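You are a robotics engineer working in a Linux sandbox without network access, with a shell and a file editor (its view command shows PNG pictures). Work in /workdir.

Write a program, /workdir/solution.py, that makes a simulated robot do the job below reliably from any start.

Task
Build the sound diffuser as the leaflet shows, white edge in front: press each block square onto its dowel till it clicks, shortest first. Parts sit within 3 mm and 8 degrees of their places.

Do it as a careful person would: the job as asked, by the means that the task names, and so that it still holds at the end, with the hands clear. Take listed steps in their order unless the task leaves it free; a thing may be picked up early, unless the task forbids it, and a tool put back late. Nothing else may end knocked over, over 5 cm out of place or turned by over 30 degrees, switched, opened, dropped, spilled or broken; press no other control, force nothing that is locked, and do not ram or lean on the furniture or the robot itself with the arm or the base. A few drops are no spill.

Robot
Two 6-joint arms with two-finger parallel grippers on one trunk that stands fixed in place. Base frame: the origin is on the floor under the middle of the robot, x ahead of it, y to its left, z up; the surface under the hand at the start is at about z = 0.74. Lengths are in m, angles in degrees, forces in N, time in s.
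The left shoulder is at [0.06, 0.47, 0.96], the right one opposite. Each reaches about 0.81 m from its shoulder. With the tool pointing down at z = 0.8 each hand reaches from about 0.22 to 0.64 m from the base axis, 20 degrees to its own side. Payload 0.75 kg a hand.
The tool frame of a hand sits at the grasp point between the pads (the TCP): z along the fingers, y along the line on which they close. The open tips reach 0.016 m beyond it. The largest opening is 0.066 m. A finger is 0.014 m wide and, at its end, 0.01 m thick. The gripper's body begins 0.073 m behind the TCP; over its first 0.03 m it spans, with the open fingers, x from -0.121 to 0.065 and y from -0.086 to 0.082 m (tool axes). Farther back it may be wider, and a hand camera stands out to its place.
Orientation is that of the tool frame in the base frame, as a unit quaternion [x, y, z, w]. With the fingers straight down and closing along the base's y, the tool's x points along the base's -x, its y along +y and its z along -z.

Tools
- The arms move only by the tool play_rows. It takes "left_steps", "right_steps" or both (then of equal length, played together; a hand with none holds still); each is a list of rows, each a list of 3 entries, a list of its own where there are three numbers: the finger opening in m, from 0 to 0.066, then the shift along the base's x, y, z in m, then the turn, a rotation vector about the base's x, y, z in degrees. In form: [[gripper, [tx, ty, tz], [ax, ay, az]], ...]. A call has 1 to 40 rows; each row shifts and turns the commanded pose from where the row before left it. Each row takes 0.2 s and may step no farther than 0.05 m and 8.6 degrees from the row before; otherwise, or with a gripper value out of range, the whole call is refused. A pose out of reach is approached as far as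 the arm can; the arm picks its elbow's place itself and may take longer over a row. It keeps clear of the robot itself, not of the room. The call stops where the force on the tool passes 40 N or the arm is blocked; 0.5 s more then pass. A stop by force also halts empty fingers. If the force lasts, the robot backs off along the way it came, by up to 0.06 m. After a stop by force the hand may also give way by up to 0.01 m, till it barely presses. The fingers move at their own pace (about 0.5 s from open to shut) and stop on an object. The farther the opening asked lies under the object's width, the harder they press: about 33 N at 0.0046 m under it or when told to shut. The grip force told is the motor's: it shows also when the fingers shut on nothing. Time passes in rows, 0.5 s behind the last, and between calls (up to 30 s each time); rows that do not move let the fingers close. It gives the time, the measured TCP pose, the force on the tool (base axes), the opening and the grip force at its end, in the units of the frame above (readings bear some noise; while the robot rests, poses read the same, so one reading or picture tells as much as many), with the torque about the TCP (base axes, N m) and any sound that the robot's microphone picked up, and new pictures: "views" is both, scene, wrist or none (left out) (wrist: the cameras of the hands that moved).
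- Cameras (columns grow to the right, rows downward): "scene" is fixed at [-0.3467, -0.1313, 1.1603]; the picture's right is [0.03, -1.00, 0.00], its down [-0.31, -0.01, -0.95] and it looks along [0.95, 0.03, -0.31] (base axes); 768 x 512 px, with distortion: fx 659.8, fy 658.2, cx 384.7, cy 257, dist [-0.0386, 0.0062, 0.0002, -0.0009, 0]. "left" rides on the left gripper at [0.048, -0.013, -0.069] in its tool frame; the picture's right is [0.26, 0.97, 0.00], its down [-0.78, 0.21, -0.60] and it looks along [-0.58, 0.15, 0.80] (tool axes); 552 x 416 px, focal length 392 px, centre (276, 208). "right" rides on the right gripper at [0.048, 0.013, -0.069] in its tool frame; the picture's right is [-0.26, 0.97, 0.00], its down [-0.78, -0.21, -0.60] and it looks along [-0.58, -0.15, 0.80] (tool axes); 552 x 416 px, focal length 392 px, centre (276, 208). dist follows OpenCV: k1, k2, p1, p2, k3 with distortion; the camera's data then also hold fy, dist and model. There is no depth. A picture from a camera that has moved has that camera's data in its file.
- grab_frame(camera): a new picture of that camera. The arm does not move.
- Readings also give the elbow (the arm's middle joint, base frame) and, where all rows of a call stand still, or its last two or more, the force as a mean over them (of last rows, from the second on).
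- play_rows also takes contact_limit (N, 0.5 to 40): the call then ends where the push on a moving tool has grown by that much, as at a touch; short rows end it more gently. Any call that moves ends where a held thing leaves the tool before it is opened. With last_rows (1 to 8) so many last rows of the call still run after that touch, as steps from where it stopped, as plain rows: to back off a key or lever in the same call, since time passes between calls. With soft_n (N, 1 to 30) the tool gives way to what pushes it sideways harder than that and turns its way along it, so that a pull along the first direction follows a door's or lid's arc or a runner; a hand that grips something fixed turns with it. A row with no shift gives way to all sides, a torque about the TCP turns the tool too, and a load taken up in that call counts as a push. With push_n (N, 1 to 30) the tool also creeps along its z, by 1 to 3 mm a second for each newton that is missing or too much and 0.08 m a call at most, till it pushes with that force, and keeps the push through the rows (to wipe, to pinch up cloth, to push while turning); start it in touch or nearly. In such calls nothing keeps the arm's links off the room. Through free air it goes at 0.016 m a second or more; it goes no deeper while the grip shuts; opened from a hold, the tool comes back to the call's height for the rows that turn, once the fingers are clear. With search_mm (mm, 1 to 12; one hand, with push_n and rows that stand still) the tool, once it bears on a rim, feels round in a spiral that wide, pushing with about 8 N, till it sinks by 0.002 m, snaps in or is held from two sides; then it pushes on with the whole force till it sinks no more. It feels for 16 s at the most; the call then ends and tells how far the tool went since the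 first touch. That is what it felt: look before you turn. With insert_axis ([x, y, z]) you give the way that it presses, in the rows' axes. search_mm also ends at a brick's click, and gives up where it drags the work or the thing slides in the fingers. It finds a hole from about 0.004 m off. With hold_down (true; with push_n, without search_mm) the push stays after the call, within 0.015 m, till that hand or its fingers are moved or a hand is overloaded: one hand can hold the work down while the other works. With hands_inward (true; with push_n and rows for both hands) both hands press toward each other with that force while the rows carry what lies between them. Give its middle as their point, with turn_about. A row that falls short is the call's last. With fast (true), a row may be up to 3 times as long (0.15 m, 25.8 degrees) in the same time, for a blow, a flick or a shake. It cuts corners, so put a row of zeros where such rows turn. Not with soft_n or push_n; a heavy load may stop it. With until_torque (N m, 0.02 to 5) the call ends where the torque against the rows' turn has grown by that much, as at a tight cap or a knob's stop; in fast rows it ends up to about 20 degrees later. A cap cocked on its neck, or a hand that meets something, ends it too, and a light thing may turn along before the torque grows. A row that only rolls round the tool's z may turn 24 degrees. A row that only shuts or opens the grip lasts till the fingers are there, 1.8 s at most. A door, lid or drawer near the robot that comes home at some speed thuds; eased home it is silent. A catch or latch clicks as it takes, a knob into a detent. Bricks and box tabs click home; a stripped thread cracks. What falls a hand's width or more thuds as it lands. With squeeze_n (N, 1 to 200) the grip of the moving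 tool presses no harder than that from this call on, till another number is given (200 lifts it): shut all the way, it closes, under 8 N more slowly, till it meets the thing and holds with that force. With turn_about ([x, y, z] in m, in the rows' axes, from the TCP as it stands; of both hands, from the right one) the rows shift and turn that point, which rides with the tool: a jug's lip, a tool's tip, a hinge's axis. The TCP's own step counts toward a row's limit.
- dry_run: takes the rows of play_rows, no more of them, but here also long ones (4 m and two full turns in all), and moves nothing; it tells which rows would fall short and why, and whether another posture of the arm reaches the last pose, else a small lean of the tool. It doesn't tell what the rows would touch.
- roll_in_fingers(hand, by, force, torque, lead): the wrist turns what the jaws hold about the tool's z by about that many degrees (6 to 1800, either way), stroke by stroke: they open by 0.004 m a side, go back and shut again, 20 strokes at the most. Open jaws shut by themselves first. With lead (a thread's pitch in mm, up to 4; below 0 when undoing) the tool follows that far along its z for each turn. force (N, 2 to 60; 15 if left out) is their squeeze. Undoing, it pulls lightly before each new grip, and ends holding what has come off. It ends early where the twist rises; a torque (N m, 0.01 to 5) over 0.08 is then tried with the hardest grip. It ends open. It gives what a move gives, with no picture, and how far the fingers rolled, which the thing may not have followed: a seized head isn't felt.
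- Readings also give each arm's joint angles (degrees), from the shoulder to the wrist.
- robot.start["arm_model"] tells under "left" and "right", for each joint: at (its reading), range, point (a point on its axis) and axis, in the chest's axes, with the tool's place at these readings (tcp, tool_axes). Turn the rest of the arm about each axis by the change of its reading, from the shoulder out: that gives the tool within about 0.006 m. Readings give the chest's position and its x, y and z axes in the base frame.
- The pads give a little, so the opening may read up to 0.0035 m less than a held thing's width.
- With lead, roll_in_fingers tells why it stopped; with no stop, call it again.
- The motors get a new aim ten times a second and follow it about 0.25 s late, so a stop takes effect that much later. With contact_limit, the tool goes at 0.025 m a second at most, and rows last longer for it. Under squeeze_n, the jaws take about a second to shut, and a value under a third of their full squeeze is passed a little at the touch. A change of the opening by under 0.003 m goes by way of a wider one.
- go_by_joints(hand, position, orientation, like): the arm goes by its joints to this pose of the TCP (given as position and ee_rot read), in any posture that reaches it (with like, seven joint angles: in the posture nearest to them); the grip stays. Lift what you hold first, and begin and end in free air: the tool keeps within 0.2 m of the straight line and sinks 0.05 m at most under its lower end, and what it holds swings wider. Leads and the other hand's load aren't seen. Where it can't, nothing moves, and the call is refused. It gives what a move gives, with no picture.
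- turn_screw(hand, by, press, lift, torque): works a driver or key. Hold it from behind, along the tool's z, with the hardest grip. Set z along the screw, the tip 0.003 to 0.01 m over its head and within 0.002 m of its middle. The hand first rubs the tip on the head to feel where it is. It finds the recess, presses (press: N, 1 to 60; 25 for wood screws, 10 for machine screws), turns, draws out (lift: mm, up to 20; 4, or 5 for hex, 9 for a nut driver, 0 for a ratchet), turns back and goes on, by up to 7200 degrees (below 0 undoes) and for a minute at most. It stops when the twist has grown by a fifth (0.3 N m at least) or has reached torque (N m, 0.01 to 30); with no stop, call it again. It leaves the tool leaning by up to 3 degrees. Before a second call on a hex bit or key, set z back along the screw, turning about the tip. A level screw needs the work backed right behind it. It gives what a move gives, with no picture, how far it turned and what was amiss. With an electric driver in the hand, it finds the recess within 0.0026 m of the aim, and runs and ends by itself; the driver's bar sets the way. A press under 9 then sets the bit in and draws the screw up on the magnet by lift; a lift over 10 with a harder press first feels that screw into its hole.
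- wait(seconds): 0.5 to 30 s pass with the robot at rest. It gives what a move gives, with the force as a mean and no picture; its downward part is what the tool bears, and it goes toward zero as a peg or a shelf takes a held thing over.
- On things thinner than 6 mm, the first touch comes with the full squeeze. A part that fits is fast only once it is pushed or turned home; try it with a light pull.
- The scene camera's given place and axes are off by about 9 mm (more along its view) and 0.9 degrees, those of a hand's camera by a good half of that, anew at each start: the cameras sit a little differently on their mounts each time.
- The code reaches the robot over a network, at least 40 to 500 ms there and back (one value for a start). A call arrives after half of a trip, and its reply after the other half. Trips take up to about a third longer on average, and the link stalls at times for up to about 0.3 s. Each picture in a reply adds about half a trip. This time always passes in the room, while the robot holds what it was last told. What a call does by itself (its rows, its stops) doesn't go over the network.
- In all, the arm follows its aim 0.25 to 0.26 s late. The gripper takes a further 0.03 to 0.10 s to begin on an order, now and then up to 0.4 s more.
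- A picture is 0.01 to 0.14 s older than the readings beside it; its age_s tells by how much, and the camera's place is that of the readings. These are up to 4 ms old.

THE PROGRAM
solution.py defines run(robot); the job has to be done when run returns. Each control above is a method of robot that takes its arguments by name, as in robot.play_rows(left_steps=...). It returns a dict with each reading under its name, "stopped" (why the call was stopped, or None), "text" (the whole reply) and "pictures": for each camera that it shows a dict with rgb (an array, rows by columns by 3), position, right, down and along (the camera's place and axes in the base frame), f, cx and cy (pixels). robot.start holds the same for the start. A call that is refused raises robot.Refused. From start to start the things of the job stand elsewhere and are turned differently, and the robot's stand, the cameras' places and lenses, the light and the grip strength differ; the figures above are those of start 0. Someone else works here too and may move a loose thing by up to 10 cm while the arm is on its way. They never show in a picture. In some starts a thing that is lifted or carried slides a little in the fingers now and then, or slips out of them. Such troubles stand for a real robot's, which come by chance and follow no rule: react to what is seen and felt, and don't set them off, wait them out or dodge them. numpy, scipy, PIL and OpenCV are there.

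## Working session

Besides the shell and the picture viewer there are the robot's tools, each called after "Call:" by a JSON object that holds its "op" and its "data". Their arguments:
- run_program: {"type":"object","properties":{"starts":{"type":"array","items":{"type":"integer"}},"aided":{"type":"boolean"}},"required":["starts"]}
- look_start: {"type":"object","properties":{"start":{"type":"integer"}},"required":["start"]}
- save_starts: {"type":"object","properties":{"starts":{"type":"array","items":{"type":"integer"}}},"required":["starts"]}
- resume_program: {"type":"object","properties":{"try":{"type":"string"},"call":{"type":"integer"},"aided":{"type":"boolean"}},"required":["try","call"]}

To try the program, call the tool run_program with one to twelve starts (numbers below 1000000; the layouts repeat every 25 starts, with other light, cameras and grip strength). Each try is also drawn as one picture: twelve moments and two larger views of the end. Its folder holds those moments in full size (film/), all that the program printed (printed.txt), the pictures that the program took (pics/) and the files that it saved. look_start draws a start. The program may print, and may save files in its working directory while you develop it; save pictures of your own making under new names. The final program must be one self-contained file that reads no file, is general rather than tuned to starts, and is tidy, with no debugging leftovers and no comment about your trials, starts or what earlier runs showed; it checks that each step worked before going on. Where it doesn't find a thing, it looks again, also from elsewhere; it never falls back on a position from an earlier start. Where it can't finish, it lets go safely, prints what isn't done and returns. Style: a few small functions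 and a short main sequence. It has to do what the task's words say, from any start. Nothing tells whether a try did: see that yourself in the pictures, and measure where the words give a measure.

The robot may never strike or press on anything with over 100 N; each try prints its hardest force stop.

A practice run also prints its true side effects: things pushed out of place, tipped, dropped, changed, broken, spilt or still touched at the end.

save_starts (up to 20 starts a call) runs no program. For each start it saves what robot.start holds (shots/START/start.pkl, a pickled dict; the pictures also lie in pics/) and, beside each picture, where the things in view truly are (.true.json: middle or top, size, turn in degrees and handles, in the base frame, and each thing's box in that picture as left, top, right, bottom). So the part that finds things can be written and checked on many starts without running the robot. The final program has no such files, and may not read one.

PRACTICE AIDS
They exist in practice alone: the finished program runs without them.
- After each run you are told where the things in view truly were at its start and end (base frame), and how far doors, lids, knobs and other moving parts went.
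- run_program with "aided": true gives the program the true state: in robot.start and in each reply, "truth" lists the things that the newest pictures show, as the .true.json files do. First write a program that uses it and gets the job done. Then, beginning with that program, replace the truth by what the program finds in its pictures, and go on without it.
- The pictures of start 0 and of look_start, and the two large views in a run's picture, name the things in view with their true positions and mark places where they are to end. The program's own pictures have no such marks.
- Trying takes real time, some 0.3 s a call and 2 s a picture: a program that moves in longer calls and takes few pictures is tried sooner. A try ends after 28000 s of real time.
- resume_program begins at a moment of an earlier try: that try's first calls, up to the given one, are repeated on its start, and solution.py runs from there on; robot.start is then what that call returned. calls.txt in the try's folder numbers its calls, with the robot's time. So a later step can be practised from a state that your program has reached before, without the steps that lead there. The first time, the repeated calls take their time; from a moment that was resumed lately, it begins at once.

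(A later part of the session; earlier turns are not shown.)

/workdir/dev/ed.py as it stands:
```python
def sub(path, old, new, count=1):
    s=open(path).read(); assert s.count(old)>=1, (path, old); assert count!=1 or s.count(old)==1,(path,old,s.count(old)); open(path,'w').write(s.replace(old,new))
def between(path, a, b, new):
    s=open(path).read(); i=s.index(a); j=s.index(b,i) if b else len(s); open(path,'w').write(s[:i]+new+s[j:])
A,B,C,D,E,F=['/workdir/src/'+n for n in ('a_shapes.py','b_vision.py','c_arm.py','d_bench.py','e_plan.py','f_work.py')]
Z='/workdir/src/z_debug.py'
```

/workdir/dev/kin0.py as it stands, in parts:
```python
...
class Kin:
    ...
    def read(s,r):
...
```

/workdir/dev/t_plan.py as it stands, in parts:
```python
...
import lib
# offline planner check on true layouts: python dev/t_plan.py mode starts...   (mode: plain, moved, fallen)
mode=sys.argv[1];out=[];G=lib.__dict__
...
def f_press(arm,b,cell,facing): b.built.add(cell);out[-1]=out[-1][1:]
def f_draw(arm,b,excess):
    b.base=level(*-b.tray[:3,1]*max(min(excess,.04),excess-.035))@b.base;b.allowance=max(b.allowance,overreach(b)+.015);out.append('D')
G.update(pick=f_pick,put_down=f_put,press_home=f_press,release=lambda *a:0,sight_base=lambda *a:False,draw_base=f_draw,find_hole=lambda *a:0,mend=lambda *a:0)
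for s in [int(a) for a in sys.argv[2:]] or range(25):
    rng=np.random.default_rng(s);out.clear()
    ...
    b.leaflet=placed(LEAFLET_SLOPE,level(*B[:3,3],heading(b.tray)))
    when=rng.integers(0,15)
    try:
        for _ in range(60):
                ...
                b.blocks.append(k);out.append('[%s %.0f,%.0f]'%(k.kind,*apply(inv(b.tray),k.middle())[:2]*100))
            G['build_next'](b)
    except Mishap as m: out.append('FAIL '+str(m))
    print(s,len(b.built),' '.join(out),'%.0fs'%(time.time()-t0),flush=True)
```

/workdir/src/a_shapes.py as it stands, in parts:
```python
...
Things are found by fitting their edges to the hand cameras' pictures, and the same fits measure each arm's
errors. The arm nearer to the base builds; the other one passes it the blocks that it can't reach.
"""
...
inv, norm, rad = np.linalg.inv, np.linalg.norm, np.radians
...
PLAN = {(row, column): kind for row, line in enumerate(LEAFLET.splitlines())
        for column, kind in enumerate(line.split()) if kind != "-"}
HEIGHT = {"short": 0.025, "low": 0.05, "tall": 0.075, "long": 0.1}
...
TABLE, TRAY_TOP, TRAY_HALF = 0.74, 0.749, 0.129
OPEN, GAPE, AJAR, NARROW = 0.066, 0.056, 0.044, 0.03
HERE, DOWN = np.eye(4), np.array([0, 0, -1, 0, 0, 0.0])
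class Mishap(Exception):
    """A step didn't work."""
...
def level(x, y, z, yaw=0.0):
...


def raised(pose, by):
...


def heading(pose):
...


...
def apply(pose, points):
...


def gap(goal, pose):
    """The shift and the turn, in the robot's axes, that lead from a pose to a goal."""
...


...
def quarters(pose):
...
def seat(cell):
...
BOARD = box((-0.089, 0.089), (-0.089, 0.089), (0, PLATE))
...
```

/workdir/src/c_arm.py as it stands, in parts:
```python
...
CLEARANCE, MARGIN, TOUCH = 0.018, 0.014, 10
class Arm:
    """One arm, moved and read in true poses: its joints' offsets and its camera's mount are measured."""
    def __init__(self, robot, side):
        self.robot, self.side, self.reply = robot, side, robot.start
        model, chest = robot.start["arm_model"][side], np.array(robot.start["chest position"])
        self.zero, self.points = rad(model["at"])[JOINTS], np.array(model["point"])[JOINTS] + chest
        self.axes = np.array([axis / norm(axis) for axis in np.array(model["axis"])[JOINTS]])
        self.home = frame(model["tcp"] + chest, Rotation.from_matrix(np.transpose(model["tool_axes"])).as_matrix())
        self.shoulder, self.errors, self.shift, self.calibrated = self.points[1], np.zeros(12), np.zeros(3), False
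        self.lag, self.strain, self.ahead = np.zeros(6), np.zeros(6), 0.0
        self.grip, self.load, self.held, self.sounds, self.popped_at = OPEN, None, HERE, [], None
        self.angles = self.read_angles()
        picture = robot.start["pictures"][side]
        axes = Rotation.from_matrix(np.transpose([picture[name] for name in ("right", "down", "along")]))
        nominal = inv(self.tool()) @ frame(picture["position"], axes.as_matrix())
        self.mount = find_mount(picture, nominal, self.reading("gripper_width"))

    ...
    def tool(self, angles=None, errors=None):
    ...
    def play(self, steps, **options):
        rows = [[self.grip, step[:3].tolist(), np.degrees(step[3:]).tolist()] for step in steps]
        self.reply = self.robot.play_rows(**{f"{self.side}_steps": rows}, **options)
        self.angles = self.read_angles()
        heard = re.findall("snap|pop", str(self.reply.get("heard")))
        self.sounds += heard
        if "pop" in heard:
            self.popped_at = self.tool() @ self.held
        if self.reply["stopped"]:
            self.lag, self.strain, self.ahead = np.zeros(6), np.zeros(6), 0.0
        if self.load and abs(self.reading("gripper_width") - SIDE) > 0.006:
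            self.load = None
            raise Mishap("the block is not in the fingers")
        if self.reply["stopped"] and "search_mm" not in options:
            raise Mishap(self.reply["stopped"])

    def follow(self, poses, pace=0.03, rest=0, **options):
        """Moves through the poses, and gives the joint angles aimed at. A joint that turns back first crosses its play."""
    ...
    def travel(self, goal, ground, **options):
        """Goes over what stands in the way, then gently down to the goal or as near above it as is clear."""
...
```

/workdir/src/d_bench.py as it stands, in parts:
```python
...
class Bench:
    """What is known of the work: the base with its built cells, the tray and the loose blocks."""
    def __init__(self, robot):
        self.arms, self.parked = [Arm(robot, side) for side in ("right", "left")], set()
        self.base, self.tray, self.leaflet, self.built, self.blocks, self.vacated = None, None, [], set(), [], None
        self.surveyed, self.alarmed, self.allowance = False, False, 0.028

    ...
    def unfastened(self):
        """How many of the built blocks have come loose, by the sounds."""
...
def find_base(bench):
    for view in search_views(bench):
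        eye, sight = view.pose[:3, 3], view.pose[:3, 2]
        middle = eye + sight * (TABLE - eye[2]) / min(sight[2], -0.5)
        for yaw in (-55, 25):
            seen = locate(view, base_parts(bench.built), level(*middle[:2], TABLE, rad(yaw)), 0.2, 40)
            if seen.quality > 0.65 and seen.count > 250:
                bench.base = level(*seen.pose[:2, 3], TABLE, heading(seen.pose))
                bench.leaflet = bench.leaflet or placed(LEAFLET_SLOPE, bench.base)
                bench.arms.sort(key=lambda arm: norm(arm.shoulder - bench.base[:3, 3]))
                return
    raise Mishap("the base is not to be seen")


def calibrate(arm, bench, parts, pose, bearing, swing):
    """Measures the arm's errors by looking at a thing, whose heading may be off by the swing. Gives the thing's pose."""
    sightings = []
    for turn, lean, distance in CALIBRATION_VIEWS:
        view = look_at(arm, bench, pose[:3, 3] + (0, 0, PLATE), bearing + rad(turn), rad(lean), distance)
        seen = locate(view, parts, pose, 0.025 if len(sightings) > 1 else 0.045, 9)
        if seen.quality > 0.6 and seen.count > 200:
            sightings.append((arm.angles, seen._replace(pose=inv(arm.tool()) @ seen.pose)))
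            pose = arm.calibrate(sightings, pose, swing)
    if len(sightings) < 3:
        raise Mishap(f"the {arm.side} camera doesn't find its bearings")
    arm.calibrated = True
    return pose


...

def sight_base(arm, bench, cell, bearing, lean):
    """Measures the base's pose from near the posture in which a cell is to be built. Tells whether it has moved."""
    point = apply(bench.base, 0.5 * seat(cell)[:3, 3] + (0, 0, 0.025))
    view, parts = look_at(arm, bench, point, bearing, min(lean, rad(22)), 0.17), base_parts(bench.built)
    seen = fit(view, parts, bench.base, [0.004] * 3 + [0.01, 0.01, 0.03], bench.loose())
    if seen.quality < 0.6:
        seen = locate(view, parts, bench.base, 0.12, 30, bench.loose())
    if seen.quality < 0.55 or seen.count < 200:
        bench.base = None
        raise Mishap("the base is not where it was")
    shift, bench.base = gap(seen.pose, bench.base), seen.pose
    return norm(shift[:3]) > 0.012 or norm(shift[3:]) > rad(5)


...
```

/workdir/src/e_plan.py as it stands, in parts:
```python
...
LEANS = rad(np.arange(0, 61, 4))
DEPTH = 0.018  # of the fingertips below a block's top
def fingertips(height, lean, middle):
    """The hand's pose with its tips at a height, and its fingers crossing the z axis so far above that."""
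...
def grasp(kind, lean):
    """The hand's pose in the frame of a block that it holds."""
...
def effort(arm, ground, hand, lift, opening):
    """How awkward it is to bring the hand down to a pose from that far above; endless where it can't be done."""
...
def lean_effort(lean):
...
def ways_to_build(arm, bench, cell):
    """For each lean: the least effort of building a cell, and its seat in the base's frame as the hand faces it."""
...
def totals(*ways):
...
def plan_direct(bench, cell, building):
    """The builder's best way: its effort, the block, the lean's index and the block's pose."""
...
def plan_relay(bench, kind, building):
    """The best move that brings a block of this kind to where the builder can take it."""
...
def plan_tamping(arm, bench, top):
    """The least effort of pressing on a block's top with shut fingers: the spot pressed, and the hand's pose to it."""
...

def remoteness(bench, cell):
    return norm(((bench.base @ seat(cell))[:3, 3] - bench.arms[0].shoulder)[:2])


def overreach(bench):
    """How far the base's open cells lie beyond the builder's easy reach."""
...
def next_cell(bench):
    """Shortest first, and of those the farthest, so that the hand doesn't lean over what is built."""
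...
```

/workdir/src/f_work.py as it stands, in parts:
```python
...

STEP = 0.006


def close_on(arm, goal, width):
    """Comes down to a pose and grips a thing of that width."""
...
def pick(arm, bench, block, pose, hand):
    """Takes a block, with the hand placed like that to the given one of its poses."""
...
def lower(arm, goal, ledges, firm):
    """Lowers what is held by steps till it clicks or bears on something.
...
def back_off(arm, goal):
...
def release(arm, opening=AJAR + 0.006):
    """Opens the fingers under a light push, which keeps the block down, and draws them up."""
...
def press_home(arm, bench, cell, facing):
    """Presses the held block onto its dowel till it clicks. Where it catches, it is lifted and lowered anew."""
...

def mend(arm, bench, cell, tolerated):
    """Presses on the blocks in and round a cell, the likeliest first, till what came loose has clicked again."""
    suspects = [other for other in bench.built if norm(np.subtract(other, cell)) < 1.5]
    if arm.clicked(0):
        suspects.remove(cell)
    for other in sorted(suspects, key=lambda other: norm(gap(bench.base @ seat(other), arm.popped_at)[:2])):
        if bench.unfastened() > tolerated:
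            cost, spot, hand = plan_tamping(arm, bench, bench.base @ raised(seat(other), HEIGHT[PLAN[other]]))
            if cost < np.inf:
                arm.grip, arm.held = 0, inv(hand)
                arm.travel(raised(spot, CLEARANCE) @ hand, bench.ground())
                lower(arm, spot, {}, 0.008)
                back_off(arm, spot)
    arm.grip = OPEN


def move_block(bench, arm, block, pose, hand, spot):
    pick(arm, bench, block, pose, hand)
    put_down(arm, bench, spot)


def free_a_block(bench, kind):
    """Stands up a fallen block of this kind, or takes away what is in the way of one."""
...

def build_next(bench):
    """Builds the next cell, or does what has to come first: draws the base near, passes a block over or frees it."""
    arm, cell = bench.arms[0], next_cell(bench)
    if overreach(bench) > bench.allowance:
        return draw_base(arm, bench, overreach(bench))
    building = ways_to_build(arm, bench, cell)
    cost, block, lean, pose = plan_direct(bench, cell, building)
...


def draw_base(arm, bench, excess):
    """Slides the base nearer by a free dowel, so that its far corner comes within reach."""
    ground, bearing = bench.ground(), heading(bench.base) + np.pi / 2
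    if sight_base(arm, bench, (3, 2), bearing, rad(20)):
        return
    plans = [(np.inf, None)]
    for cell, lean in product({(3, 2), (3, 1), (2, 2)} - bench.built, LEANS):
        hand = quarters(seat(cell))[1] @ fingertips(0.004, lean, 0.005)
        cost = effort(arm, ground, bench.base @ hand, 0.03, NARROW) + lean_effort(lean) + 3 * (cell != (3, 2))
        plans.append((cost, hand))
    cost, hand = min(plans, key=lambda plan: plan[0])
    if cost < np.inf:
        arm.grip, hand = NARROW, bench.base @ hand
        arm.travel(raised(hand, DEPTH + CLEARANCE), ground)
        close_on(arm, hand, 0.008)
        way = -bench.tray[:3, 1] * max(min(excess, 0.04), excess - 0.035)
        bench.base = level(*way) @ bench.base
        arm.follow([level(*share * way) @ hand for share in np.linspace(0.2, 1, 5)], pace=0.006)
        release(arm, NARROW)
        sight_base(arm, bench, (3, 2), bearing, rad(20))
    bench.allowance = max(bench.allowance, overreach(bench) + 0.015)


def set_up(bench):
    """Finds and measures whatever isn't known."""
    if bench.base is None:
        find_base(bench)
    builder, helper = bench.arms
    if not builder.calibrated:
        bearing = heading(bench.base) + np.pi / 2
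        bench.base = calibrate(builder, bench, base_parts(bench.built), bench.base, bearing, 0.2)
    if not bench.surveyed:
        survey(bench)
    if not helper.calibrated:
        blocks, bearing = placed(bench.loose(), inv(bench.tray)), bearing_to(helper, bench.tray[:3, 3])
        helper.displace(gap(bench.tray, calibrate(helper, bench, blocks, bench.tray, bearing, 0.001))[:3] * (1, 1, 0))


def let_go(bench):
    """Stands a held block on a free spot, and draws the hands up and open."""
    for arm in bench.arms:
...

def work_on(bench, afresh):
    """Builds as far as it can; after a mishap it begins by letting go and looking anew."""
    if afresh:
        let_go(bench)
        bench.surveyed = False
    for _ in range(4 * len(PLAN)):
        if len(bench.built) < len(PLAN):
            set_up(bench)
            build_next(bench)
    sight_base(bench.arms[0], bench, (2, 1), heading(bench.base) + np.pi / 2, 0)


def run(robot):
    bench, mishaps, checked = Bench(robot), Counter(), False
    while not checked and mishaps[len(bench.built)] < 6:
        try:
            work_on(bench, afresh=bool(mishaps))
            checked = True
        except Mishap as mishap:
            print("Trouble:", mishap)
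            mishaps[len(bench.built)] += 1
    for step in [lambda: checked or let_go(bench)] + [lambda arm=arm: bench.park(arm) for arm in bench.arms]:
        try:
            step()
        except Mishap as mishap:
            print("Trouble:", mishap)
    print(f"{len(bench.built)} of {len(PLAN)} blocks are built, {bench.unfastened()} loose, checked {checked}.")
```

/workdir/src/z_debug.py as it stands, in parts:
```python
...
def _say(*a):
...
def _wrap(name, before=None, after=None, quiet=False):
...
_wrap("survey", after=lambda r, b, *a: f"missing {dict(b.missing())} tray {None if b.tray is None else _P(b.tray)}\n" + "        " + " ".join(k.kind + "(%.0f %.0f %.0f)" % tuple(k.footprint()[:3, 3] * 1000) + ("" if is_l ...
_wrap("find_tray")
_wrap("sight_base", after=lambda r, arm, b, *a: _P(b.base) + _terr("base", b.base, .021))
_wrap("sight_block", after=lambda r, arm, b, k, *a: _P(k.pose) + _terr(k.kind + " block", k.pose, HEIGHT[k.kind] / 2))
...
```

```bash
cd /workdir && python - <<'X'
import sys; sys.path.insert(0,'dev')
from ed import *
sub(A,"The arm nearer to the base builds; the other one passes it the blocks that it can't reach.","The arm that faces the white edge builds; the other one passes it the blocks that it can't reach.")
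sub(D,"bench.arms.sort(key=lambda arm: norm(arm.shoulder - bench.base[:3, 3]))","bench.arms.sort(key=lambda arm: apply(inv(bench.base), arm.shoulder)[1])")
sub(C,'''        self.reply = self.robot.play_rows(**{f"{self.side}_steps": rows}, **options)
''','''        try:
            self.reply = self.robot.play_rows(**{f"{self.side}_steps": rows}, **options)
        except self.robot.Refused as refusal:
            raise Mishap(refusal) from refusal
''')
sub(C,'''        self.sounds += heard
        if "pop" in heard:
            self.popped_at = self.tool() @ self.held
''','''        self.sounds += heard
        if "pop" in heard:
            self.popped_at = (self.tool() @ self.held)[:3, 3]
''')
sub(C,"OPEN, None, HERE, [], None","OPEN, None, HERE, [], np.zeros(3)")
sub(D,'''    if len(sightings) < 3:
        raise Mishap(f"the {arm.side} camera doesn't find its bearings")
''','''    if len(sightings) < 3 or max(norm(gap(arm.tool(at) @ seen.pose, pose)[:3]) for at, seen in sightings) > 0.005:
        arm.errors, bench.base = np.zeros(12), None
        raise Mishap(f"the {arm.side} camera doesn't find its bearings")
''')
sub(D,"self.surveyed, self.alarmed, self.allowance = False, False, 0.028","self.surveyed, self.alarmed, self.allowance, self.unmended = False, False, 0.028, 0")

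sub(E,'''def remoteness(''','''def plan_drawing(arm, bench):
    """The least effort of gripping a free dowel near the white edge, and the hand's pose for it."""
    ground, plans = bench.ground(), [(np.inf, None)]
    for cell, lean in product({(3, 2), (3, 1), (2, 2)} - bench.built, LEANS):
        hand = bench.base @ quarters(seat(cell))[1] @ fingertips(0.004, lean, 0.005)
        plans.append((effort(arm, ground, hand, 0.03, NARROW) + lean_effort(lean) + 3 * (cell != (3, 2)), hand))
    return min(plans, key=lambda plan: plan[0])


def remoteness(''')
between(F,'def mend(','def move_block(','''def mend(arm, bench):
    """Presses on the built blocks, the nearest to the pop first, till what came loose has clicked again."""
    suspects = sorted(bench.built, key=lambda cell: norm(((bench.base @ seat(cell))[:3, 3] - arm.popped_at)[:2]))
    sight_base(arm, bench, suspects[0], rad(15))
    for cell in suspects:
        if bench.unfastened() > bench.unmended:
            cost, spot, hand = plan_tamping(arm, bench, bench.base @ raised(seat(cell), HEIGHT[PLAN[cell]]))
            if cost < np.inf:
                arm.grip, arm.held = 0, inv(hand)
                arm.travel(raised(spot, CLEARANCE) @ hand, bench.ground())
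                lower(arm, spot, {}, 0.008)
                back_off(arm, spot)
    arm.grip, bench.unmended = OPEN, bench.unfastened()


''')
between(F,'def build_next(','def set_up(','''def draw_base(arm, bench, excess):
    """Slides the base nearer by a free dowel, so that its far corner comes within reach."""
    if sight_base(arm, bench, (3, 2), rad(20)):
        return
    cost, hand = plan_drawing(arm, bench)
    room = apply(inv(bench.tray), bench.base[:3, 3])[1] + TRAY_HALF
    if cost < np.inf and room > 0.01:
        arm.grip = NARROW
        arm.travel(raised(hand, DEPTH + CLEARANCE), bench.ground())
        close_on(arm, hand, 0.008)
        way = -bench.tray[:3, 1] * min(max(min(excess, 0.04), excess - 0.035), room)
        bench.base = level(*way) @ bench.base
        arm.follow([level(*share * way) @ hand for share in np.linspace(0.2, 1, 5)], pace=0.006)
        release(arm, NARROW)
        sight_base(arm, bench, (3, 2), rad(20))
    bench.allowance = max(bench.allowance, overreach(bench) + 0.015)


def build_next(bench):
    """Builds the next cell, or does what has to come first: draws the base near, passes a block over or frees it."""
    arm, cell = bench.arms[0], next_cell(bench)
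    if overreach(bench) > bench.allowance:
        return draw_base(arm, bench, overreach(bench))
    building = ways_to_build(arm, bench, cell)
    if totals(building).min() == np.inf:
        sight_base(arm, bench, cell, rad(20))
        bench.allowance = 0.01
        raise Mishap(f"the hand can't get to the dowel for a {PLAN[cell]} block")
    cost, block, lean, pose = plan_direct(bench, cell, building)
    if cost > totals(building).min() + 3:
        relay_cost, relay = plan_relay(bench, PLAN[cell], building)
        if relay_cost + 3.5 < cost:
            return move_block(bench, *relay)
    if block is None:
        return free_a_block(bench, PLAN[cell])
    facing = building[lean][1]
    if not sight_base(arm, bench, cell, LEANS[lean], facing):
        pick(arm, bench, block, pose, grasp(block.kind, LEANS[lean]))
        press_home(arm, bench, cell, facing)
        release(arm)


''')
sub(D,'''def sight_base(arm, bench, cell, bearing, lean):''','''def sight_base(arm, bench, cell, lean, facing=quarters(HERE)[1]):''')
sub(D,'''    point = apply(bench.base, 0.5 * seat(cell)[:3, 3] + (0, 0, 0.025))
''','''    point, bearing = apply(bench.base, 0.5 * seat(cell)[:3, 3] + (0, 0, 0.025)), heading(bench.base @ facing)
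''')
between(F,'def work_on(',None,'''def work_on(bench, afresh):
    """Builds all that is left, and looks the work over. After a mishap it begins by letting go and looking anew."""
    if afresh:
        let_go(bench)
        bench.surveyed = False
    for _ in range(5 * len(PLAN)):
        set_up(bench)
        if bench.unfastened() > bench.unmended:
            mend(bench.arms[0], bench)
        if bench.built == set(PLAN):
            return sight_base(bench.arms[0], bench, (2, 1), 0)
        build_next(bench)
    raise Mishap("the work doesn't get on")


def succeeds(step, *arguments):
    try:
        step(*arguments)
    except Mishap as mishap:
        print("Trouble:", mishap)
        return False
    return True


def report(bench):
    for row, column in sorted(set(PLAN) - bench.built):
        print(f"Not done: the {PLAN[row, column]} block in row {row + 1} from the back, column {column + 1}.")
    if bench.unfastened() > 0:
        print(f"Not done: {bench.unfastened()} of the blocks came loose and didn't click again.")
    print(f"{len(bench.built)} of {len(PLAN)} blocks are pressed on.")


def run(robot):
    bench, mishaps = Bench(robot), Counter()
    while not succeeds(work_on, bench, bool(mishaps)):
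        mishaps[len(bench.built)] += 1
        if mishaps[len(bench.built)] > PATIENCE:
            succeeds(let_go, bench)
            break
    for arm in bench.arms:
        succeeds(bench.park, arm)
    report(bench)
''')
sub(F,'STEP = 0.006\n','STEP = 0.006\nPATIENCE = 7  # mishaps in a row\n')
sub(Z,'''_wrap("find_tray")
''','''_cal = Arm.calibrate
def _calibrated(self, sightings, target, swing):
    r = _cal(self, sightings, target, swing)
    if len(sightings) > 4: _say("residuals", np.array([norm(gap(self.tool(at) @ seen.pose, r)[:3]) for at, seen in sightings]) * 1000)
    return r
Arm.calibrate = _calibrated
''')
s=open('dev/t_plan.py').read()
s=s.replace('''def f_draw(arm,b,excess):
    b.base=level(*-b.tray[:3,1]*max(min(excess,.04),excess-.035))@b.base;b.allowance=max(b.allowance,overreach(b)+.015);out.append('D')''','''def f_draw(arm,b,excess):
    room=apply(inv(b.tray),b.base[:3,3])[1]+TRAY_HALF;ok=plan_drawing(arm,b)[0]<np.inf and room>.01;d=min(max(min(excess,.04),excess-.035),room)
    if ok: b.base=level(*-b.tray[:3,1]*(d-.003))@b.base@level(0,0,0,rng.normal(0,.08))
    b.allowance=max(b.allowance,overreach(b)+.015);out.append('D%.0f'%(d*1000) if ok else 'noD')''')
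s=s.replace("    when=rng.integers(0,15)\n","""    when=rng.integers(0,15) if mode in('moved','fallen') else -1;mis=0
    b.base=b.base@level(*rng.normal(0,.003,2),0,rng.normal(0,.02))
    if mode=='base':
        for _ in range(500):
            r=rng.uniform(.03,.1);a=rng.uniform(0,7);n=level(r*np.cos(a),r*np.sin(a),0)@B@level(0,0,0,rng.uniform(-.35,.35));c=apply(inv(b.tray)@n,BOARD.corners)
            if c[:,0].min()>.13 and c[:,0].max()<.41 and c[:,1].min()>-.22 and apply(inv(b.leaflet[0][1])@n,BOARD.corners)[:,1].max()<.17: b.base=n;break
        out.append('[base %.0f,%.0f %.0f]'%(*(inv(b.tray)@b.base)[:2,3]*100,np.degrees(heading(inv(b.tray)@b.base))))
""")
s=s.replace("""            G['build_next'](b)
""","""            try: G['build_next'](b)
            except Mishap as m:
                mis+=1;out.append('M')
                if mis>2: raise
""")
s=s.replace("print(s,len(b.built),' '.join(out),","print(s,len(b.built),' '.join(out) if len(b.built)<15 else [o for o in out if o[0] in '[DnM']+[sum('>' in o for o in out)],")
open('dev/t_plan.py','w').write(s)
X
(python dev/t_plan.py base $(seq 100 124) > /tmp/p1.txt &  python dev/t_plan.py moved $(seq 100 124) > /tmp/p2.txt; wait); cat /tmp/p1.txt; grep -v "^[0-9]* 15 " /tmp/p2.txt; wc -l /tmp/p2.txt
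```

```text
100 15 ['[base 27,-1 15]', 1] 5s
101 15 ['[base 30,-7 -5]', 4] 6s
102 15 ['[base 29,-7 -9]', 3] 8s
103 15 ['[base 30,-10 3]', 5] 7s
104 15 ['[base 26,-12 1]', 3] 6s
105 15 ['[base 25,-9 13]', 9] 8s
106 15 ['[base 27,5 18]', 'D40', 1] 4s
107 15 ['[base 26,-2 -17]', 4] 6s
108 0 [base 30,1 9] noD M noD M noD M FAIL the hand can't get to the dowel for a short block 1s
109 15 ['[base 27,-9 -11]', 1] 5s
110 15 ['[base 28,-10 -18]', 3] 9s
111 15 ['[base 23,-4 -7]', 1] 4s
112 15 ['[base 25,-5 -3]', 8] 9s
113 15 ['[base 25,-2 -15]', 'D40', 8] 9s
114 15 ['[base 24,-2 -10]', 'D40', 11] 9s
115 15 ['[base 25,1 -8]', 'D40', 5] 8s
116 15 ['[base 26,-8 5]', 9] 9s
117 15 ['[base 25,-6 -19]', 1] 7s
118 15 ['[base 25,-11 -15]', 2] 6s
119 15 ['[base 30,2 -1]', 'D38', 1] 4s
120 15 ['[base 25,-3 8]', 1] 6s
121 15 ['[base 28,-8 2]', 'D40', 10] 9s
122 15 ['[base 31,-10 -6]', 7] 10s
123 15 ['[base 25,1 4]', 'D51', 7] 9s
124 15 ['[base 27,-11 4]', 8] 8s
103 11 36 20 16 16 36 32 20 32 [tall 11,12] 44 l16>7,-3 28 l16>7,-3 24 l16>-7,-7 M M M FAIL no tall block can be brought to its dowel 8s
110 11 16 16 16 16 20 16 16 16 [tall 11,11] 20 24 28 l16>-7,-7 M M M FAIL no tall block can be brought to its dowel 6s
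123 3 [short 15,-11] D40 36 28 24 r28>-7,-10 M M M FAIL no short block can be brought to its dowel 2s
25 /tmp/p2.txt
```

```bash
cd /workdir && ls && wc -l src/*.py && cat src/a_shapes.py
```

```text
dev
pics
runs
shots
solution.py
src
src_v1
src_v2
start0
v
  213 src/a_shapes.py
  273 src/b_vision.py
  212 src/c_arm.py
  227 src/d_bench.py
  189 src/e_plan.py
  255 src/f_work.py
   99 src/z_debug.py
 1468 total
"""Builds the sound diffuser: each block is pressed onto its dowel as the leaflet shows, shortest first.

Things are found by fitting their edges to the hand cameras' pictures, and the same fits measure each arm's
errors. The arm that faces the white edge builds; the other one passes it the blocks that it can't reach.
"""
import re
from collections import Counter, namedtuple
from functools import lru_cache
from itertools import product

import cv2
import numpy as np
from scipy.optimize import least_squares
from scipy.spatial.transform import Rotation

inv, norm, rad = np.linalg.inv, np.linalg.norm, np.radians

# The leaflet's view from above, with the white edge at the bottom.
LEAFLET = """tall  low   short low
             short tall  long  tall
             long  -     low   long
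             low   short tall  short"""
PLAN = {(row, column): kind for row, line in enumerate(LEAFLET.splitlines())
        for column, kind in enumerate(line.split()) if kind != "-"}
HEIGHT = {"short": 0.025, "low": 0.05, "tall": 0.075, "long": 0.1}
REDNESS = {"short": (-0.15, 0.43), "low": (0.3, 3), "tall": (-3, -0.12), "long": (-0.15, 0.46)}  # log(red / green)
SIDE, PITCH, PLATE, DOWEL = 0.038, 0.04, 0.028, 0.014
TABLE, TRAY_TOP, TRAY_HALF = 0.74, 0.749, 0.129
OPEN, GAPE, AJAR, NARROW = 0.066, 0.056, 0.044, 0.03
HERE, DOWN = np.eye(4), np.array([0, 0, -1, 0, 0, 0.0])


class Mishap(Exception):
    """A step didn't work."""


# Poses

def frame(place=(0, 0, 0), turn=np.eye(3)):
    pose = np.eye(4)
    pose[:3, :3], pose[:3, 3] = turn, place
    return pose


def twist(x):
    return frame(x[:3], cv2.Rodrigues(np.array(x[3:], float))[0])


def untwist(pose):
    return np.r_[pose[:3, 3], Rotation.from_matrix(pose[:3, :3]).as_rotvec()]


def level(x, y, z, yaw=0.0):
    return twist([x, y, z, 0, 0, yaw])


def raised(pose, by):
    return level(0, 0, by) @ pose


def heading(pose):
    return np.arctan2(pose[1, 0], pose[0, 0])


def wrapped(angle, period=2 * np.pi):
    return (angle + period / 2) % period - period / 2


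def apply(pose, points):
    return np.asarray(points) @ pose[:3, :3].T + pose[:3, 3]


def gap(goal, pose):
    """The shift and the turn, in the robot's axes, that lead from a pose to a goal."""
    return np.r_[goal[:3, 3] - pose[:3, 3], untwist(goal @ inv(pose))[3:]]


def moved(pose, way):
    return frame(pose[:3, 3] + way[:3], twist(way)[:3, :3] @ pose[:3, :3])


def upright(pose):
    return level(*pose[:3, 3], heading(pose))


def is_level(pose):
    return pose[2, 2] > np.cos(rad(5))


def quarters(pose):
    return [pose @ level(0, 0, 0, k * np.pi / 2) for k in range(4)]


def hand_pose(place, bearing, lean=0.0):
    """Fingers down, the camera looking along the bearing, the tips leant that way too."""
    return level(*place, bearing) @ twist([0, 0, 0, 0, np.pi - lean, 0])


def seat(cell):
    return level((cell[1] - 1.5) * PITCH, (1.5 - cell[0]) * PITCH, PLATE)


def lying(kind):
    """A block's pose over its footprint when it lies on its side, with the hole toward x."""
    return twist([HEIGHT[kind] / 2, 0, SIDE / 2, 0, -np.pi / 2, 0])


# Shapes. A thing is a list of parts, each a shape with its pose.

class Solid:
    """A convex stack of rings. One with a tint shows only its silhouette, and has more of it than its background."""

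    def __init__(self, rings, tint=(0, 0, 0)):
        n = len(rings[0])
        self.corners, self.tint = np.vstack(rings), tint
        faces = [list(range(n))[::-1], [len(self.corners) - n + i for i in range(n)]]
        faces += [[k + i, k + (i + 1) % n, k + n + (i + 1) % n, k + n + i]
                  for k in range(0, len(self.corners) - n, n) for i in range(n)]
        a, b, c = (self.corners[[face[i] for face in faces]] for i in range(3))
        self.normals = np.cross(b - a, c - b)
        self.normals /= norm(self.normals, axis=1)[:, None]
        self.offsets = (self.normals * a).sum(1)
        owner = {(face[i - 1], face[i]): k for k, face in enumerate(faces) for i in range(len(face))}
        self.edges = np.array([(i, j, k, owner[j, i]) for (i, j), k in owner.items() if i < j])

    def outline(self, eye):
        """The ends of the edges that show from the eye."""
        left, right = (self.normals @ eye > self.offsets)[self.edges[:, 2:]].T
        creases = left & right & (not any(self.tint))
        return self.corners[np.vstack([self.edges[left & ~right | creases, :2], self.edges[right & ~left, 1::-1]])]

    def distance(self, point):
        return (self.normals @ point - self.offsets).max()

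    def hides(self, eye, points):
        rate = (points - eye) @ self.normals.T
        reach = (self.offsets - 2e-4 - self.normals @ eye) / np.where(rate == 0, 1e-12, rate)
        return np.where(rate < 0, reach, 0).max(1) < np.where(rate >= 0, reach, 1).min(1).clip(max=1)


class Wires:
    """Bare edges, for a thing that is always seen from the same side."""
    tint = (0, 0, 0)

    def __init__(self, ends):
        self.ends = np.array(ends)

    def outline(self, eye):
        return self.ends

    def hides(self, eye, points):
        return np.zeros(len(points), bool)


def box(x, y, z, tint=(0, 0, 0)):
    return Solid([[(x[0], y[0], h), (x[1], y[0], h), (x[1], y[1], h), (x[0], y[1], h)] for h in z], tint)


def ring(radius, z):
    around = np.linspace(0, 2 * np.pi, 16, endpoint=False)
    return np.c_[radius * np.cos(around), radius * np.sin(around), np.full(16, z)]


BEVEL = 0.0003  # by this much a block's rounded edges shrink its outline
BLOCK = {kind: box(*[(BEVEL - SIDE / 2, SIDE / 2 - BEVEL)] * 2, (BEVEL, top - BEVEL)) for kind, top in HEIGHT.items()}
PEG = Solid([ring(0.004, 0), ring(0.004, DOWEL - 0.002), ring(0.0026, DOWEL)], (1, 0, -1))
BOARD = box((-0.089, 0.089), (-0.089, 0.089), (0, PLATE))
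WHITE_EDGE = box((-0.09, 0.09), (-0.091, -0.0838), (0.0265, 0.0283), (1, 1, 1))
LEAFLET_SLOPE = [(box((-0.11, 0.36), (0.115 + 0.02 * k, 0.4), (0, 0.0346 * k + 0.02)), HERE) for k in range(8)]
FINGER = np.array([(8.8, 0, 17.5), (-1.6, 0, 17.5), (19.8, 5.8, -40), (-21.7, 5.8, -40), (20, 27.7, -40),
                   (2.2, 1.8, -0.3), (10.1, 5.8, -40), (-12.1, 5.8, -40)]) / 1000
FINGER_EDGES = [[0, 1], [0, 2], [1, 3], [0, 4], [5, 6], [5, 7]]


def base_parts(built):
    return [(BOARD, HERE), (WHITE_EDGE, HERE)] + [(BLOCK[kind] if cell in built else PEG, seat(cell))
                                                  for cell, kind in PLAN.items()]


def placed(parts, pose):
    return [(shape, pose @ at) for shape, at in parts]


def fingers(opening):
    return [(FINGER + (0, opening / 2, 0)) * (1, side, 1) for side in (-1, 1)]


@lru_cache
def hand_points(opening):
    """Points on the fingers and the gripper's body, in the tool frame."""
    points = list(product(np.linspace(-0.121, 0.065, 8), np.linspace(-0.086, 0.086, 8), (-0.073, -0.11)))
    for back, across, out, side in product(np.linspace(0, 0.09, 13), (-1, 0, 1), (0, 0.5, 1), (-1, 1)):
        width, thickness = 0.007 + 0.25 * back, max(0.01, 0.004 + 0.42 * back)
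        points.append((0.002 + across * width, side * (opening / 2 + out * thickness), 0.0175 - back))
    return np.array(points)


class Ground:
    """The height of what stands on the bench, and the ceiling under which loose things may turn up anywhere."""

    def __init__(self, parts, floor, ceiling):
        rows = []
        for shape, pose in parts:
            corners = apply(pose, shape.corners)
            (x, y), (length, width), angle = cv2.minAreaRect(np.float32(corners[:, :2]))
            rows.append((x, y, np.cos(rad(angle)), np.sin(rad(angle)), length / 2, width / 2, corners[:, 2].max()))
        self.columns, self.floor, self.ceiling = np.reshape(rows, (-1, 7)).T, floor, ceiling

    def headroom(self, points, margin):
        x, y, cos, sin, length, width, top = self.columns
        dx, dy = points[:, :1] - x, points[:, 1:2] - y
        over = (abs(dx * cos + dy * sin) < length + margin) & (abs(dy * cos - dx * sin) < width + margin)
        return (points[:, 2] - (over * top).max(1, initial=self.floor)).min()
```

```bash
cd /workdir && cat src/b_vision.py
```

```text
# Seeing

Fit = namedtuple("Fit", "pose quality count information")


class Block:
    """A loose block. Its frame is at the hole, with z along its length."""

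    def __init__(self, kind, pose):
        self.kind, self.pose, self.quality = kind, pose, 0.0

    def part(self):
        return BLOCK[self.kind], self.pose

    def corners(self):
        return apply(self.pose, BLOCK[self.kind].corners)

    def lies(self):
        return self.pose[2, 2] < 0.5

    def posture(self):
        return lying(self.kind) if self.lies() else HERE

    def footprint(self):
        return self.pose @ inv(self.posture())

    def middle(self):
        return self.corners().mean(0)

    def reversed(self):
        """The pose that it has if the hole is in the other end."""
        return self.pose @ twist([0, 0, HEIGHT[self.kind], np.pi, 0, 0])

    def turned_like(self, other):
        """Of the poses in which it looks the same, the one nearest to another."""
        return min(quarters(self.pose) + quarters(self.reversed()), key=lambda pose: norm(gap(pose, other)[3:]))

    def rim(self):
        return apply(self.footprint(), top_edges(self.kind, self.posture())[0])

    def overlaps(self, shape, pose):
        return shape.distance(apply(inv(pose) @ self.footprint(), (0, 0, 0.012))) < 0.4 * SIDE


class View:
    """A picture with its camera's pose, and a mask of where the fingers don't cover it."""

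    def __init__(self, picture, pose):
        self.f, self.centre = picture["f"], np.array([picture["cx"], picture["cy"]]) - 0.5
        self.rgb, self.pose = np.ascontiguousarray(picture["rgb"]), pose
        self.image = cv2.GaussianBlur(np.float32(self.rgb), (0, 0), 0.7)
        self.clear = np.zeros(self.rgb.shape[:2], np.uint8)
        self.clear[3:-3, 3:-3] = 1

    def mask_fingers(self, tool, opening):
        for finger in fingers(opening):
            tip, back = finger[[0, 1, 0]], finger[[2, 3, 4]]
            corners = self.pixels(apply(tool, np.vstack([tip, tip + 1.3 * (back - tip)])))
            hull = cv2.convexHull(np.int32(np.clip(corners, -5000, 5000)))
            cv2.fillConvexPoly(self.clear, hull, 0)
            cv2.polylines(self.clear, [hull], True, 0, 7)

    def pixels(self, points):
        seen = (points - self.pose[:3, 3]) @ self.pose[:3, :3]
        return seen[..., :2] / np.maximum(seen[..., 2:], 1e-3) * self.f + self.centre

    def indices(self, pixels):
        return tuple(np.clip(pixels[..., 1 - i] + 0.5, 0, self.clear.shape[i] - 1).astype(int) for i in (0, 1))

    def shows(self, points, others=()):
        seen = self.clear[self.indices(self.pixels(points))] > 0
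        for shape, pose in others:
            seen[seen] = ~shape.hides(apply(inv(pose), self.pose[:3, 3]), apply(inv(pose), points[seen]))
        return seen

    def colours(self, points):
        return self.image[self.indices(self.pixels(points))] + 5

    def across(self, points, directions):
        """The pixels of points on edges, and the edges' unit normals in the picture."""
        at = self.pixels(points)
        along = self.pixels(points + 1e-4 * directions) - at
        return at, along[..., ::-1] * (-1, 1) / (norm(along, axis=-1, keepdims=True) + 1e-12)

    def edge_points(self, parts, pose, spacing):
        """Points on the edges that a thing turns to the camera, with their directions and tints, in its own frame."""
        eye = apply(inv(pose), self.pose[:3, 3])
        ends = [apply(at, shape.outline(apply(inv(at), eye))) for shape, at in parts]
        owner = np.repeat(np.arange(len(parts)), [len(e) for e in ends])
        ends = np.vstack(ends)
        span = norm(np.diff(self.pixels(apply(pose, ends)), axis=1)[:, 0], axis=1)
        marks = np.r_[0, np.cumsum(np.minimum(span, 1000))]
        share = np.interp(np.arange(spacing / 2, marks[-1], spacing), marks, np.arange(len(marks)))
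        index = np.minimum(share.astype(int), len(ends) - 1)
        directions = (ends[:, 1] - ends[:, 0])[index]
        points = ends[index, 0] + directions * (share - index)[:, None]
        keep = np.ones(len(points), bool)
        for k, (shape, at) in enumerate(parts):
            test = keep & (owner[index] != k)
            keep[test] = ~shape.hides(apply(inv(at), eye), apply(inv(at), points[test]))
        tints = np.array([shape.tint for shape, _ in parts])[owner[index]]
        return points[keep], (directions / norm(directions, axis=1)[:, None])[keep], tints[keep]

    def edge_offsets(self, at, normals, tints, radius):
        """For each pixel: how far along its normal the colour edges lie, and how distinct they are."""
        steps = np.arange(-radius - 1.5, radius + 1.6, 0.5)
        profile = []
        for side in (-1.2, 0, 1.2):
            grid = np.float32((at + side * normals[:, ::-1] * (1, -1))[:, None] + steps[:, None] * normals[:, None])
            profile.append(cv2.remap(self.image, grid, None, cv2.INTER_LINEAR, borderMode=cv2.BORDER_REPLICATE))
        mean = np.mean(profile, 0)
        change = mean[:, 2:] - mean[:, :-2]
        slope = norm(change, axis=2)
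        expected = (change[:, 1:-1] * tints[:, None]).sum(2) <= 0
        sideways = norm((profile[2] - profile[0])[:, 2:-2], axis=2) / 2.4
        a, b, c = slope[:, :-2], slope[:, 1:-1], slope[:, 2:]
        offsets = steps[2:-2] + 0.25 * np.clip((a - c) / np.minimum(a - 2 * b + c, -1e-6), -1, 1)
        contrast = b / (2.0 + 0.02 * mean[:, 2:-2].mean(2))
        return offsets, ((b > a) & (b >= c) & (sideways < 0.6 * b) & expected) * contrast ** 2 / (4 + contrast ** 2)

    def edge_maps(self, blur):
        """For each of eight edge directions, how near a pixel is to such an edge."""
        xx = yy = xy = 0
        for channel in cv2.split(self.image):
            gx, gy = (cv2.Sobel(np.sqrt(channel + 8), cv2.CV_32F, 1 - i, i, scale=2) for i in (0, 1))
            xx, yy, xy = xx + gx * gx, yy + gy * gy, xy + gx * gy
        angle, strength = 0.5 * np.arctan2(2 * xy, xx - yy), (xx + yy) / (xx + yy + 25)
        disc = cv2.getStructuringElement(cv2.MORPH_ELLIPSE, (2 * blur + 1,) * 2)
        maps = [cv2.blur(cv2.dilate(strength * abs(np.cos(angle - k * np.pi / 8)) ** 16, disc), (blur | 1,) * 2)
                for k in range(8)]
        clutter = sum(maps) / 16
        return np.array([np.where(self.clear > 0, 100 * (m - clutter), 8).astype(np.int8) for m in maps])


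def fit(view, parts, guess, spread, others=(), radii=(10, 6, 4, 2, 2)):
    """Fits a thing's edges to the picture, about a guess of that spread. The quality is the share of edges found."""
    pose, prior = guess, np.diag(1 / np.square(spread))
    for radius in radii:
        edges = view.edge_points(parts, pose, 3 if radius < 4 else 5)
        seen = view.shows(apply(pose, edges[0]), others)
        if seen.sum() < 12:
            return Fit(guess, 0.0, 0, np.zeros((6, 6)))
        points, directions, tints = (part[seen] for part in edges)
        start, normals = view.across(apply(pose, points), directions @ pose[:3, :3].T)
        offsets, strength = view.edge_offsets(start, normals, tints, radius)

        def shift(trial):
            return ((view.pixels(apply(trial, points)) - start) * normals).sum(1)

        slopes = np.array([shift(pose @ twist(1e-5 * axis)) for axis in np.eye(6)]).T / 1e-5
        for width in radius * np.array([0.6, 0.5, 0.4, 0.3, 0.25]):
            gaps = offsets - shift(pose)[:, None]
            belief = strength * np.exp(-0.5 * np.minimum((gaps / width) ** 2, 50))
            belief /= belief.sum(1, keepdims=True) + 0.15
            scale = 1 / (6 * max(width, 0.5) ** 2)
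            information = scale * (slopes.T * belief.sum(1)) @ slopes
            pull = scale * slopes.T @ (belief * gaps).sum(1) - prior @ untwist(inv(guess) @ pose)
            pose = pose @ twist(np.linalg.solve(information + prior, pull))
    found = np.minimum(1, 2 * strength * (abs(offsets - shift(pose)[:, None]) < 1)).max(1)
    return Fit(pose, found.mean(), len(points), information)


def sweep(view, maps, points, directions, places, yaws, count):
    """The level poses, over a grid of places and turns, at which these edges best match the picture."""
    def score(part, turn):
        at, normals = view.across(part[:, None] + apply(turn, points), apply(turn, directions))
        bins = np.rint(np.arctan2(normals[..., 1], normals[..., 0]) * 8 / np.pi).astype(int) % 8
        return maps[(bins, *view.indices(at))].mean(1)

    chunks = np.array_split(places, len(places) * len(points) // 4000 + 1)
    scores = [np.concatenate([score(part, level(0, 0, 0, yaw)) for part in chunks]) for yaw in yaws]
    best, turns = np.max(scores, 0), np.argmax(scores, 0)
    found = []
    while len(found) < count and best.max(initial=0) > 0:
        k = best.argmax()
        found.append((best[k], level(*places[k], yaws[turns[k]])))
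        best[norm(places - places[k], axis=1) < 0.013] = 0
    return found


def grid_around(centre, reach, step):
    marks = np.arange(-reach, reach + 1e-6, step)
    return np.array([(x, y, 0) for x in marks for y in marks if np.hypot(x, y) <= reach]) + centre


def locate(view, parts, near, reach, swing, others=()):
    """Searches for a large thing within a reach and a swing (in degrees) of a pose."""
    points, directions, _ = view.edge_points(parts, near, 5)
    some = np.linspace(0, len(points) - 1, 120).astype(int)
    step, blur = (0.005, 4) if reach < 0.08 else (0.008, 6)
    places, yaws = grid_around(near[:3, 3], reach, step), heading(near) + rad(np.arange(-swing, swing + 1, blur - 1))
    guesses = sweep(view, view.edge_maps(blur), points[some], directions[some], places, yaws, blur)
    fits = [fit(view, parts, guess, [0.01] * 3 + [0.05] * 3, others, (14, 10, 6, 4, 2, 2)) for _, guess in guesses]
    return max(fits + [Fit(near, 0.0, 0, None)], key=lambda found: found.quality * min(found.count, 200))


def find_mount(picture, nominal, opening):
    """The hand camera's pose in the tool frame, from where the fingers show in its picture."""
    view = View(picture, nominal)
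    parts = [(Wires([finger[edge] for finger in fingers(opening) for edge in FINGER_EDGES]), HERE)]
    points, directions, _ = view.edge_points(parts, HERE, 10)
    seen, marks = view.shows(points), np.arange(-0.009, 0.0091, 0.001)
    shifts = np.array(list(product(marks, marks, 2 * marks))) @ nominal[:3, :3].T
    _, guess = sweep(view, view.edge_maps(3), points[seen], directions[seen], shifts, [0.0], 1)[0]
    return inv(fit(view, parts, guess, [0.003] * 3 + [0.005] * 3, radii=(6, 4, 2, 2)).pose) @ nominal


def has_colour(view, kind, pose, others=()):
    """Whether the most strongly coloured of the faces in view has the colour of this kind of block."""
    shape, half = BLOCK[kind], np.array([SIDE, SIDE, HEIGHT[kind]]) / 2
    sight, redness = apply(inv(pose), view.pose[:3, 3]) - half * (0, 0, 1), []
    for normal in shape.normals[shape.normals @ sight > 0.25 * norm(sight)]:
        patch = np.array(list(product((-0.6, 0, 0.6), repeat=3))) * (1 - abs(normal)) + normal
        points = apply(pose, half * (patch + (0, 0, 1)))
        colours = view.colours(points[view.shows(points, others)])
        if len(colours) > 8:
            redness.append(np.log(np.median(colours[:, 0] / colours[:, 1])))
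    return bool(redness) and REDNESS[kind][0] < max(redness, key=lambda r: abs(r - 0.1)) < REDNESS[kind][1]


def top_edges(kind, posture):
    """Points on the edges of a block's upper face and their directions, the block's footprint being at the origin."""
    corners = apply(posture, BLOCK[kind].corners)
    x, y, z = corners.max(0)
    starts = np.array([(-x, -y, z), (x, -y, z), (x, y, z), (-x, y, z)])
    sides = np.roll(starts, -1, 0) - starts
    points = np.vstack([starts + share * sides for share in (0.12, 0.37, 0.63, 0.88)])
    return points, np.tile(sides / norm(sides, axis=1)[:, None], (4, 1))


def fit_block(view, block, others, sway):
    parts, spread = [(BLOCK[block.kind], block.posture())], [0.005] * 3 + [sway, sway, 0.1]
    return fit(view, parts, block.footprint(), spread, others, (8, 5, 3, 2, 2))


def refutes(view, block, others):
    """Whether the picture should show this block, and doesn't."""
    return view.shows(block.rim(), others).mean() > 0.7 and fit_block(view, block, others, 0.02).quality < 0.55


def guess_blocks(view, kinds, near, reach, others, fallen):
    """Blocks whose upper faces match edges in the picture, the best first."""
    maps, guesses, step = view.edge_maps(3), [], np.clip(norm(near - view.pose[:3, 3]) / 90, 0.002, 0.004)
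    places, leaning = grid_around(np.r_[near[:2], TRAY_TOP - 0.002], reach, step), twist([0, 0, 0, 0, rad(16), 0])
    for kind in kinds:
        for tilt, posture, span in [(HERE, HERE, 90)] + [(HERE, lying(kind), 180), (leaning, HERE, 360)] * fallen:
            points, directions = (apply(tilt, part) for part in top_edges(kind, posture))
            shown, yaws = places[view.shows(places + points.mean(0), others)], rad(np.arange(0, span, 6))
            guesses += [(score, Block(kind, pose @ tilt @ posture)) for score, pose
                        in sweep(view, maps, points, directions, shown, yaws, 5 if fallen else 12) if score > 30]
    return [block for _, block in sorted(guesses, key=lambda guess: -guess[0])]


def spot_blocks(view, kinds, near, reach, others, fallen=False):
    """The blocks of these kinds that show within reach of a place, among other things. Fallen ones may lean or lie."""
    found = []
    for block in guess_blocks(view, kinds, near, reach, others, fallen):
        rivals = [other for other in found if fallen and block.overlaps(*other.part())]
        known = others + [other.part() for other in found if other not in rivals]
        if view.shows(block.rim(), known).mean() > 0.8 and has_colour(view, block.kind, block.pose, known):
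            seen = fit_block(view, block, known, 0.15 if fallen else 0.01)
            footprint = upright(seen.pose) if is_level(seen.pose) else seen.pose
            block.pose, block.quality = footprint @ block.posture(), seen.quality
            grounded = abs(footprint[2, 3] - TRAY_TOP + 0.004) < 0.014 and not any(block.overlaps(*at) for at in known)
            if grounded and seen.quality > max([0.77 if fallen else 0.72] + [other.quality for other in rivals]):
                found = [other for other in found if other not in rivals] + [block]
    return found


def shows_hole(view, end):
    """Whether the middle of a block's end is much darker than the face round it."""
    middle, face = (np.median(view.colours(apply(end, ring(radius, 0))).sum(1)) for radius in (0.002, 0.008))
    return middle < 0.65 * face
```

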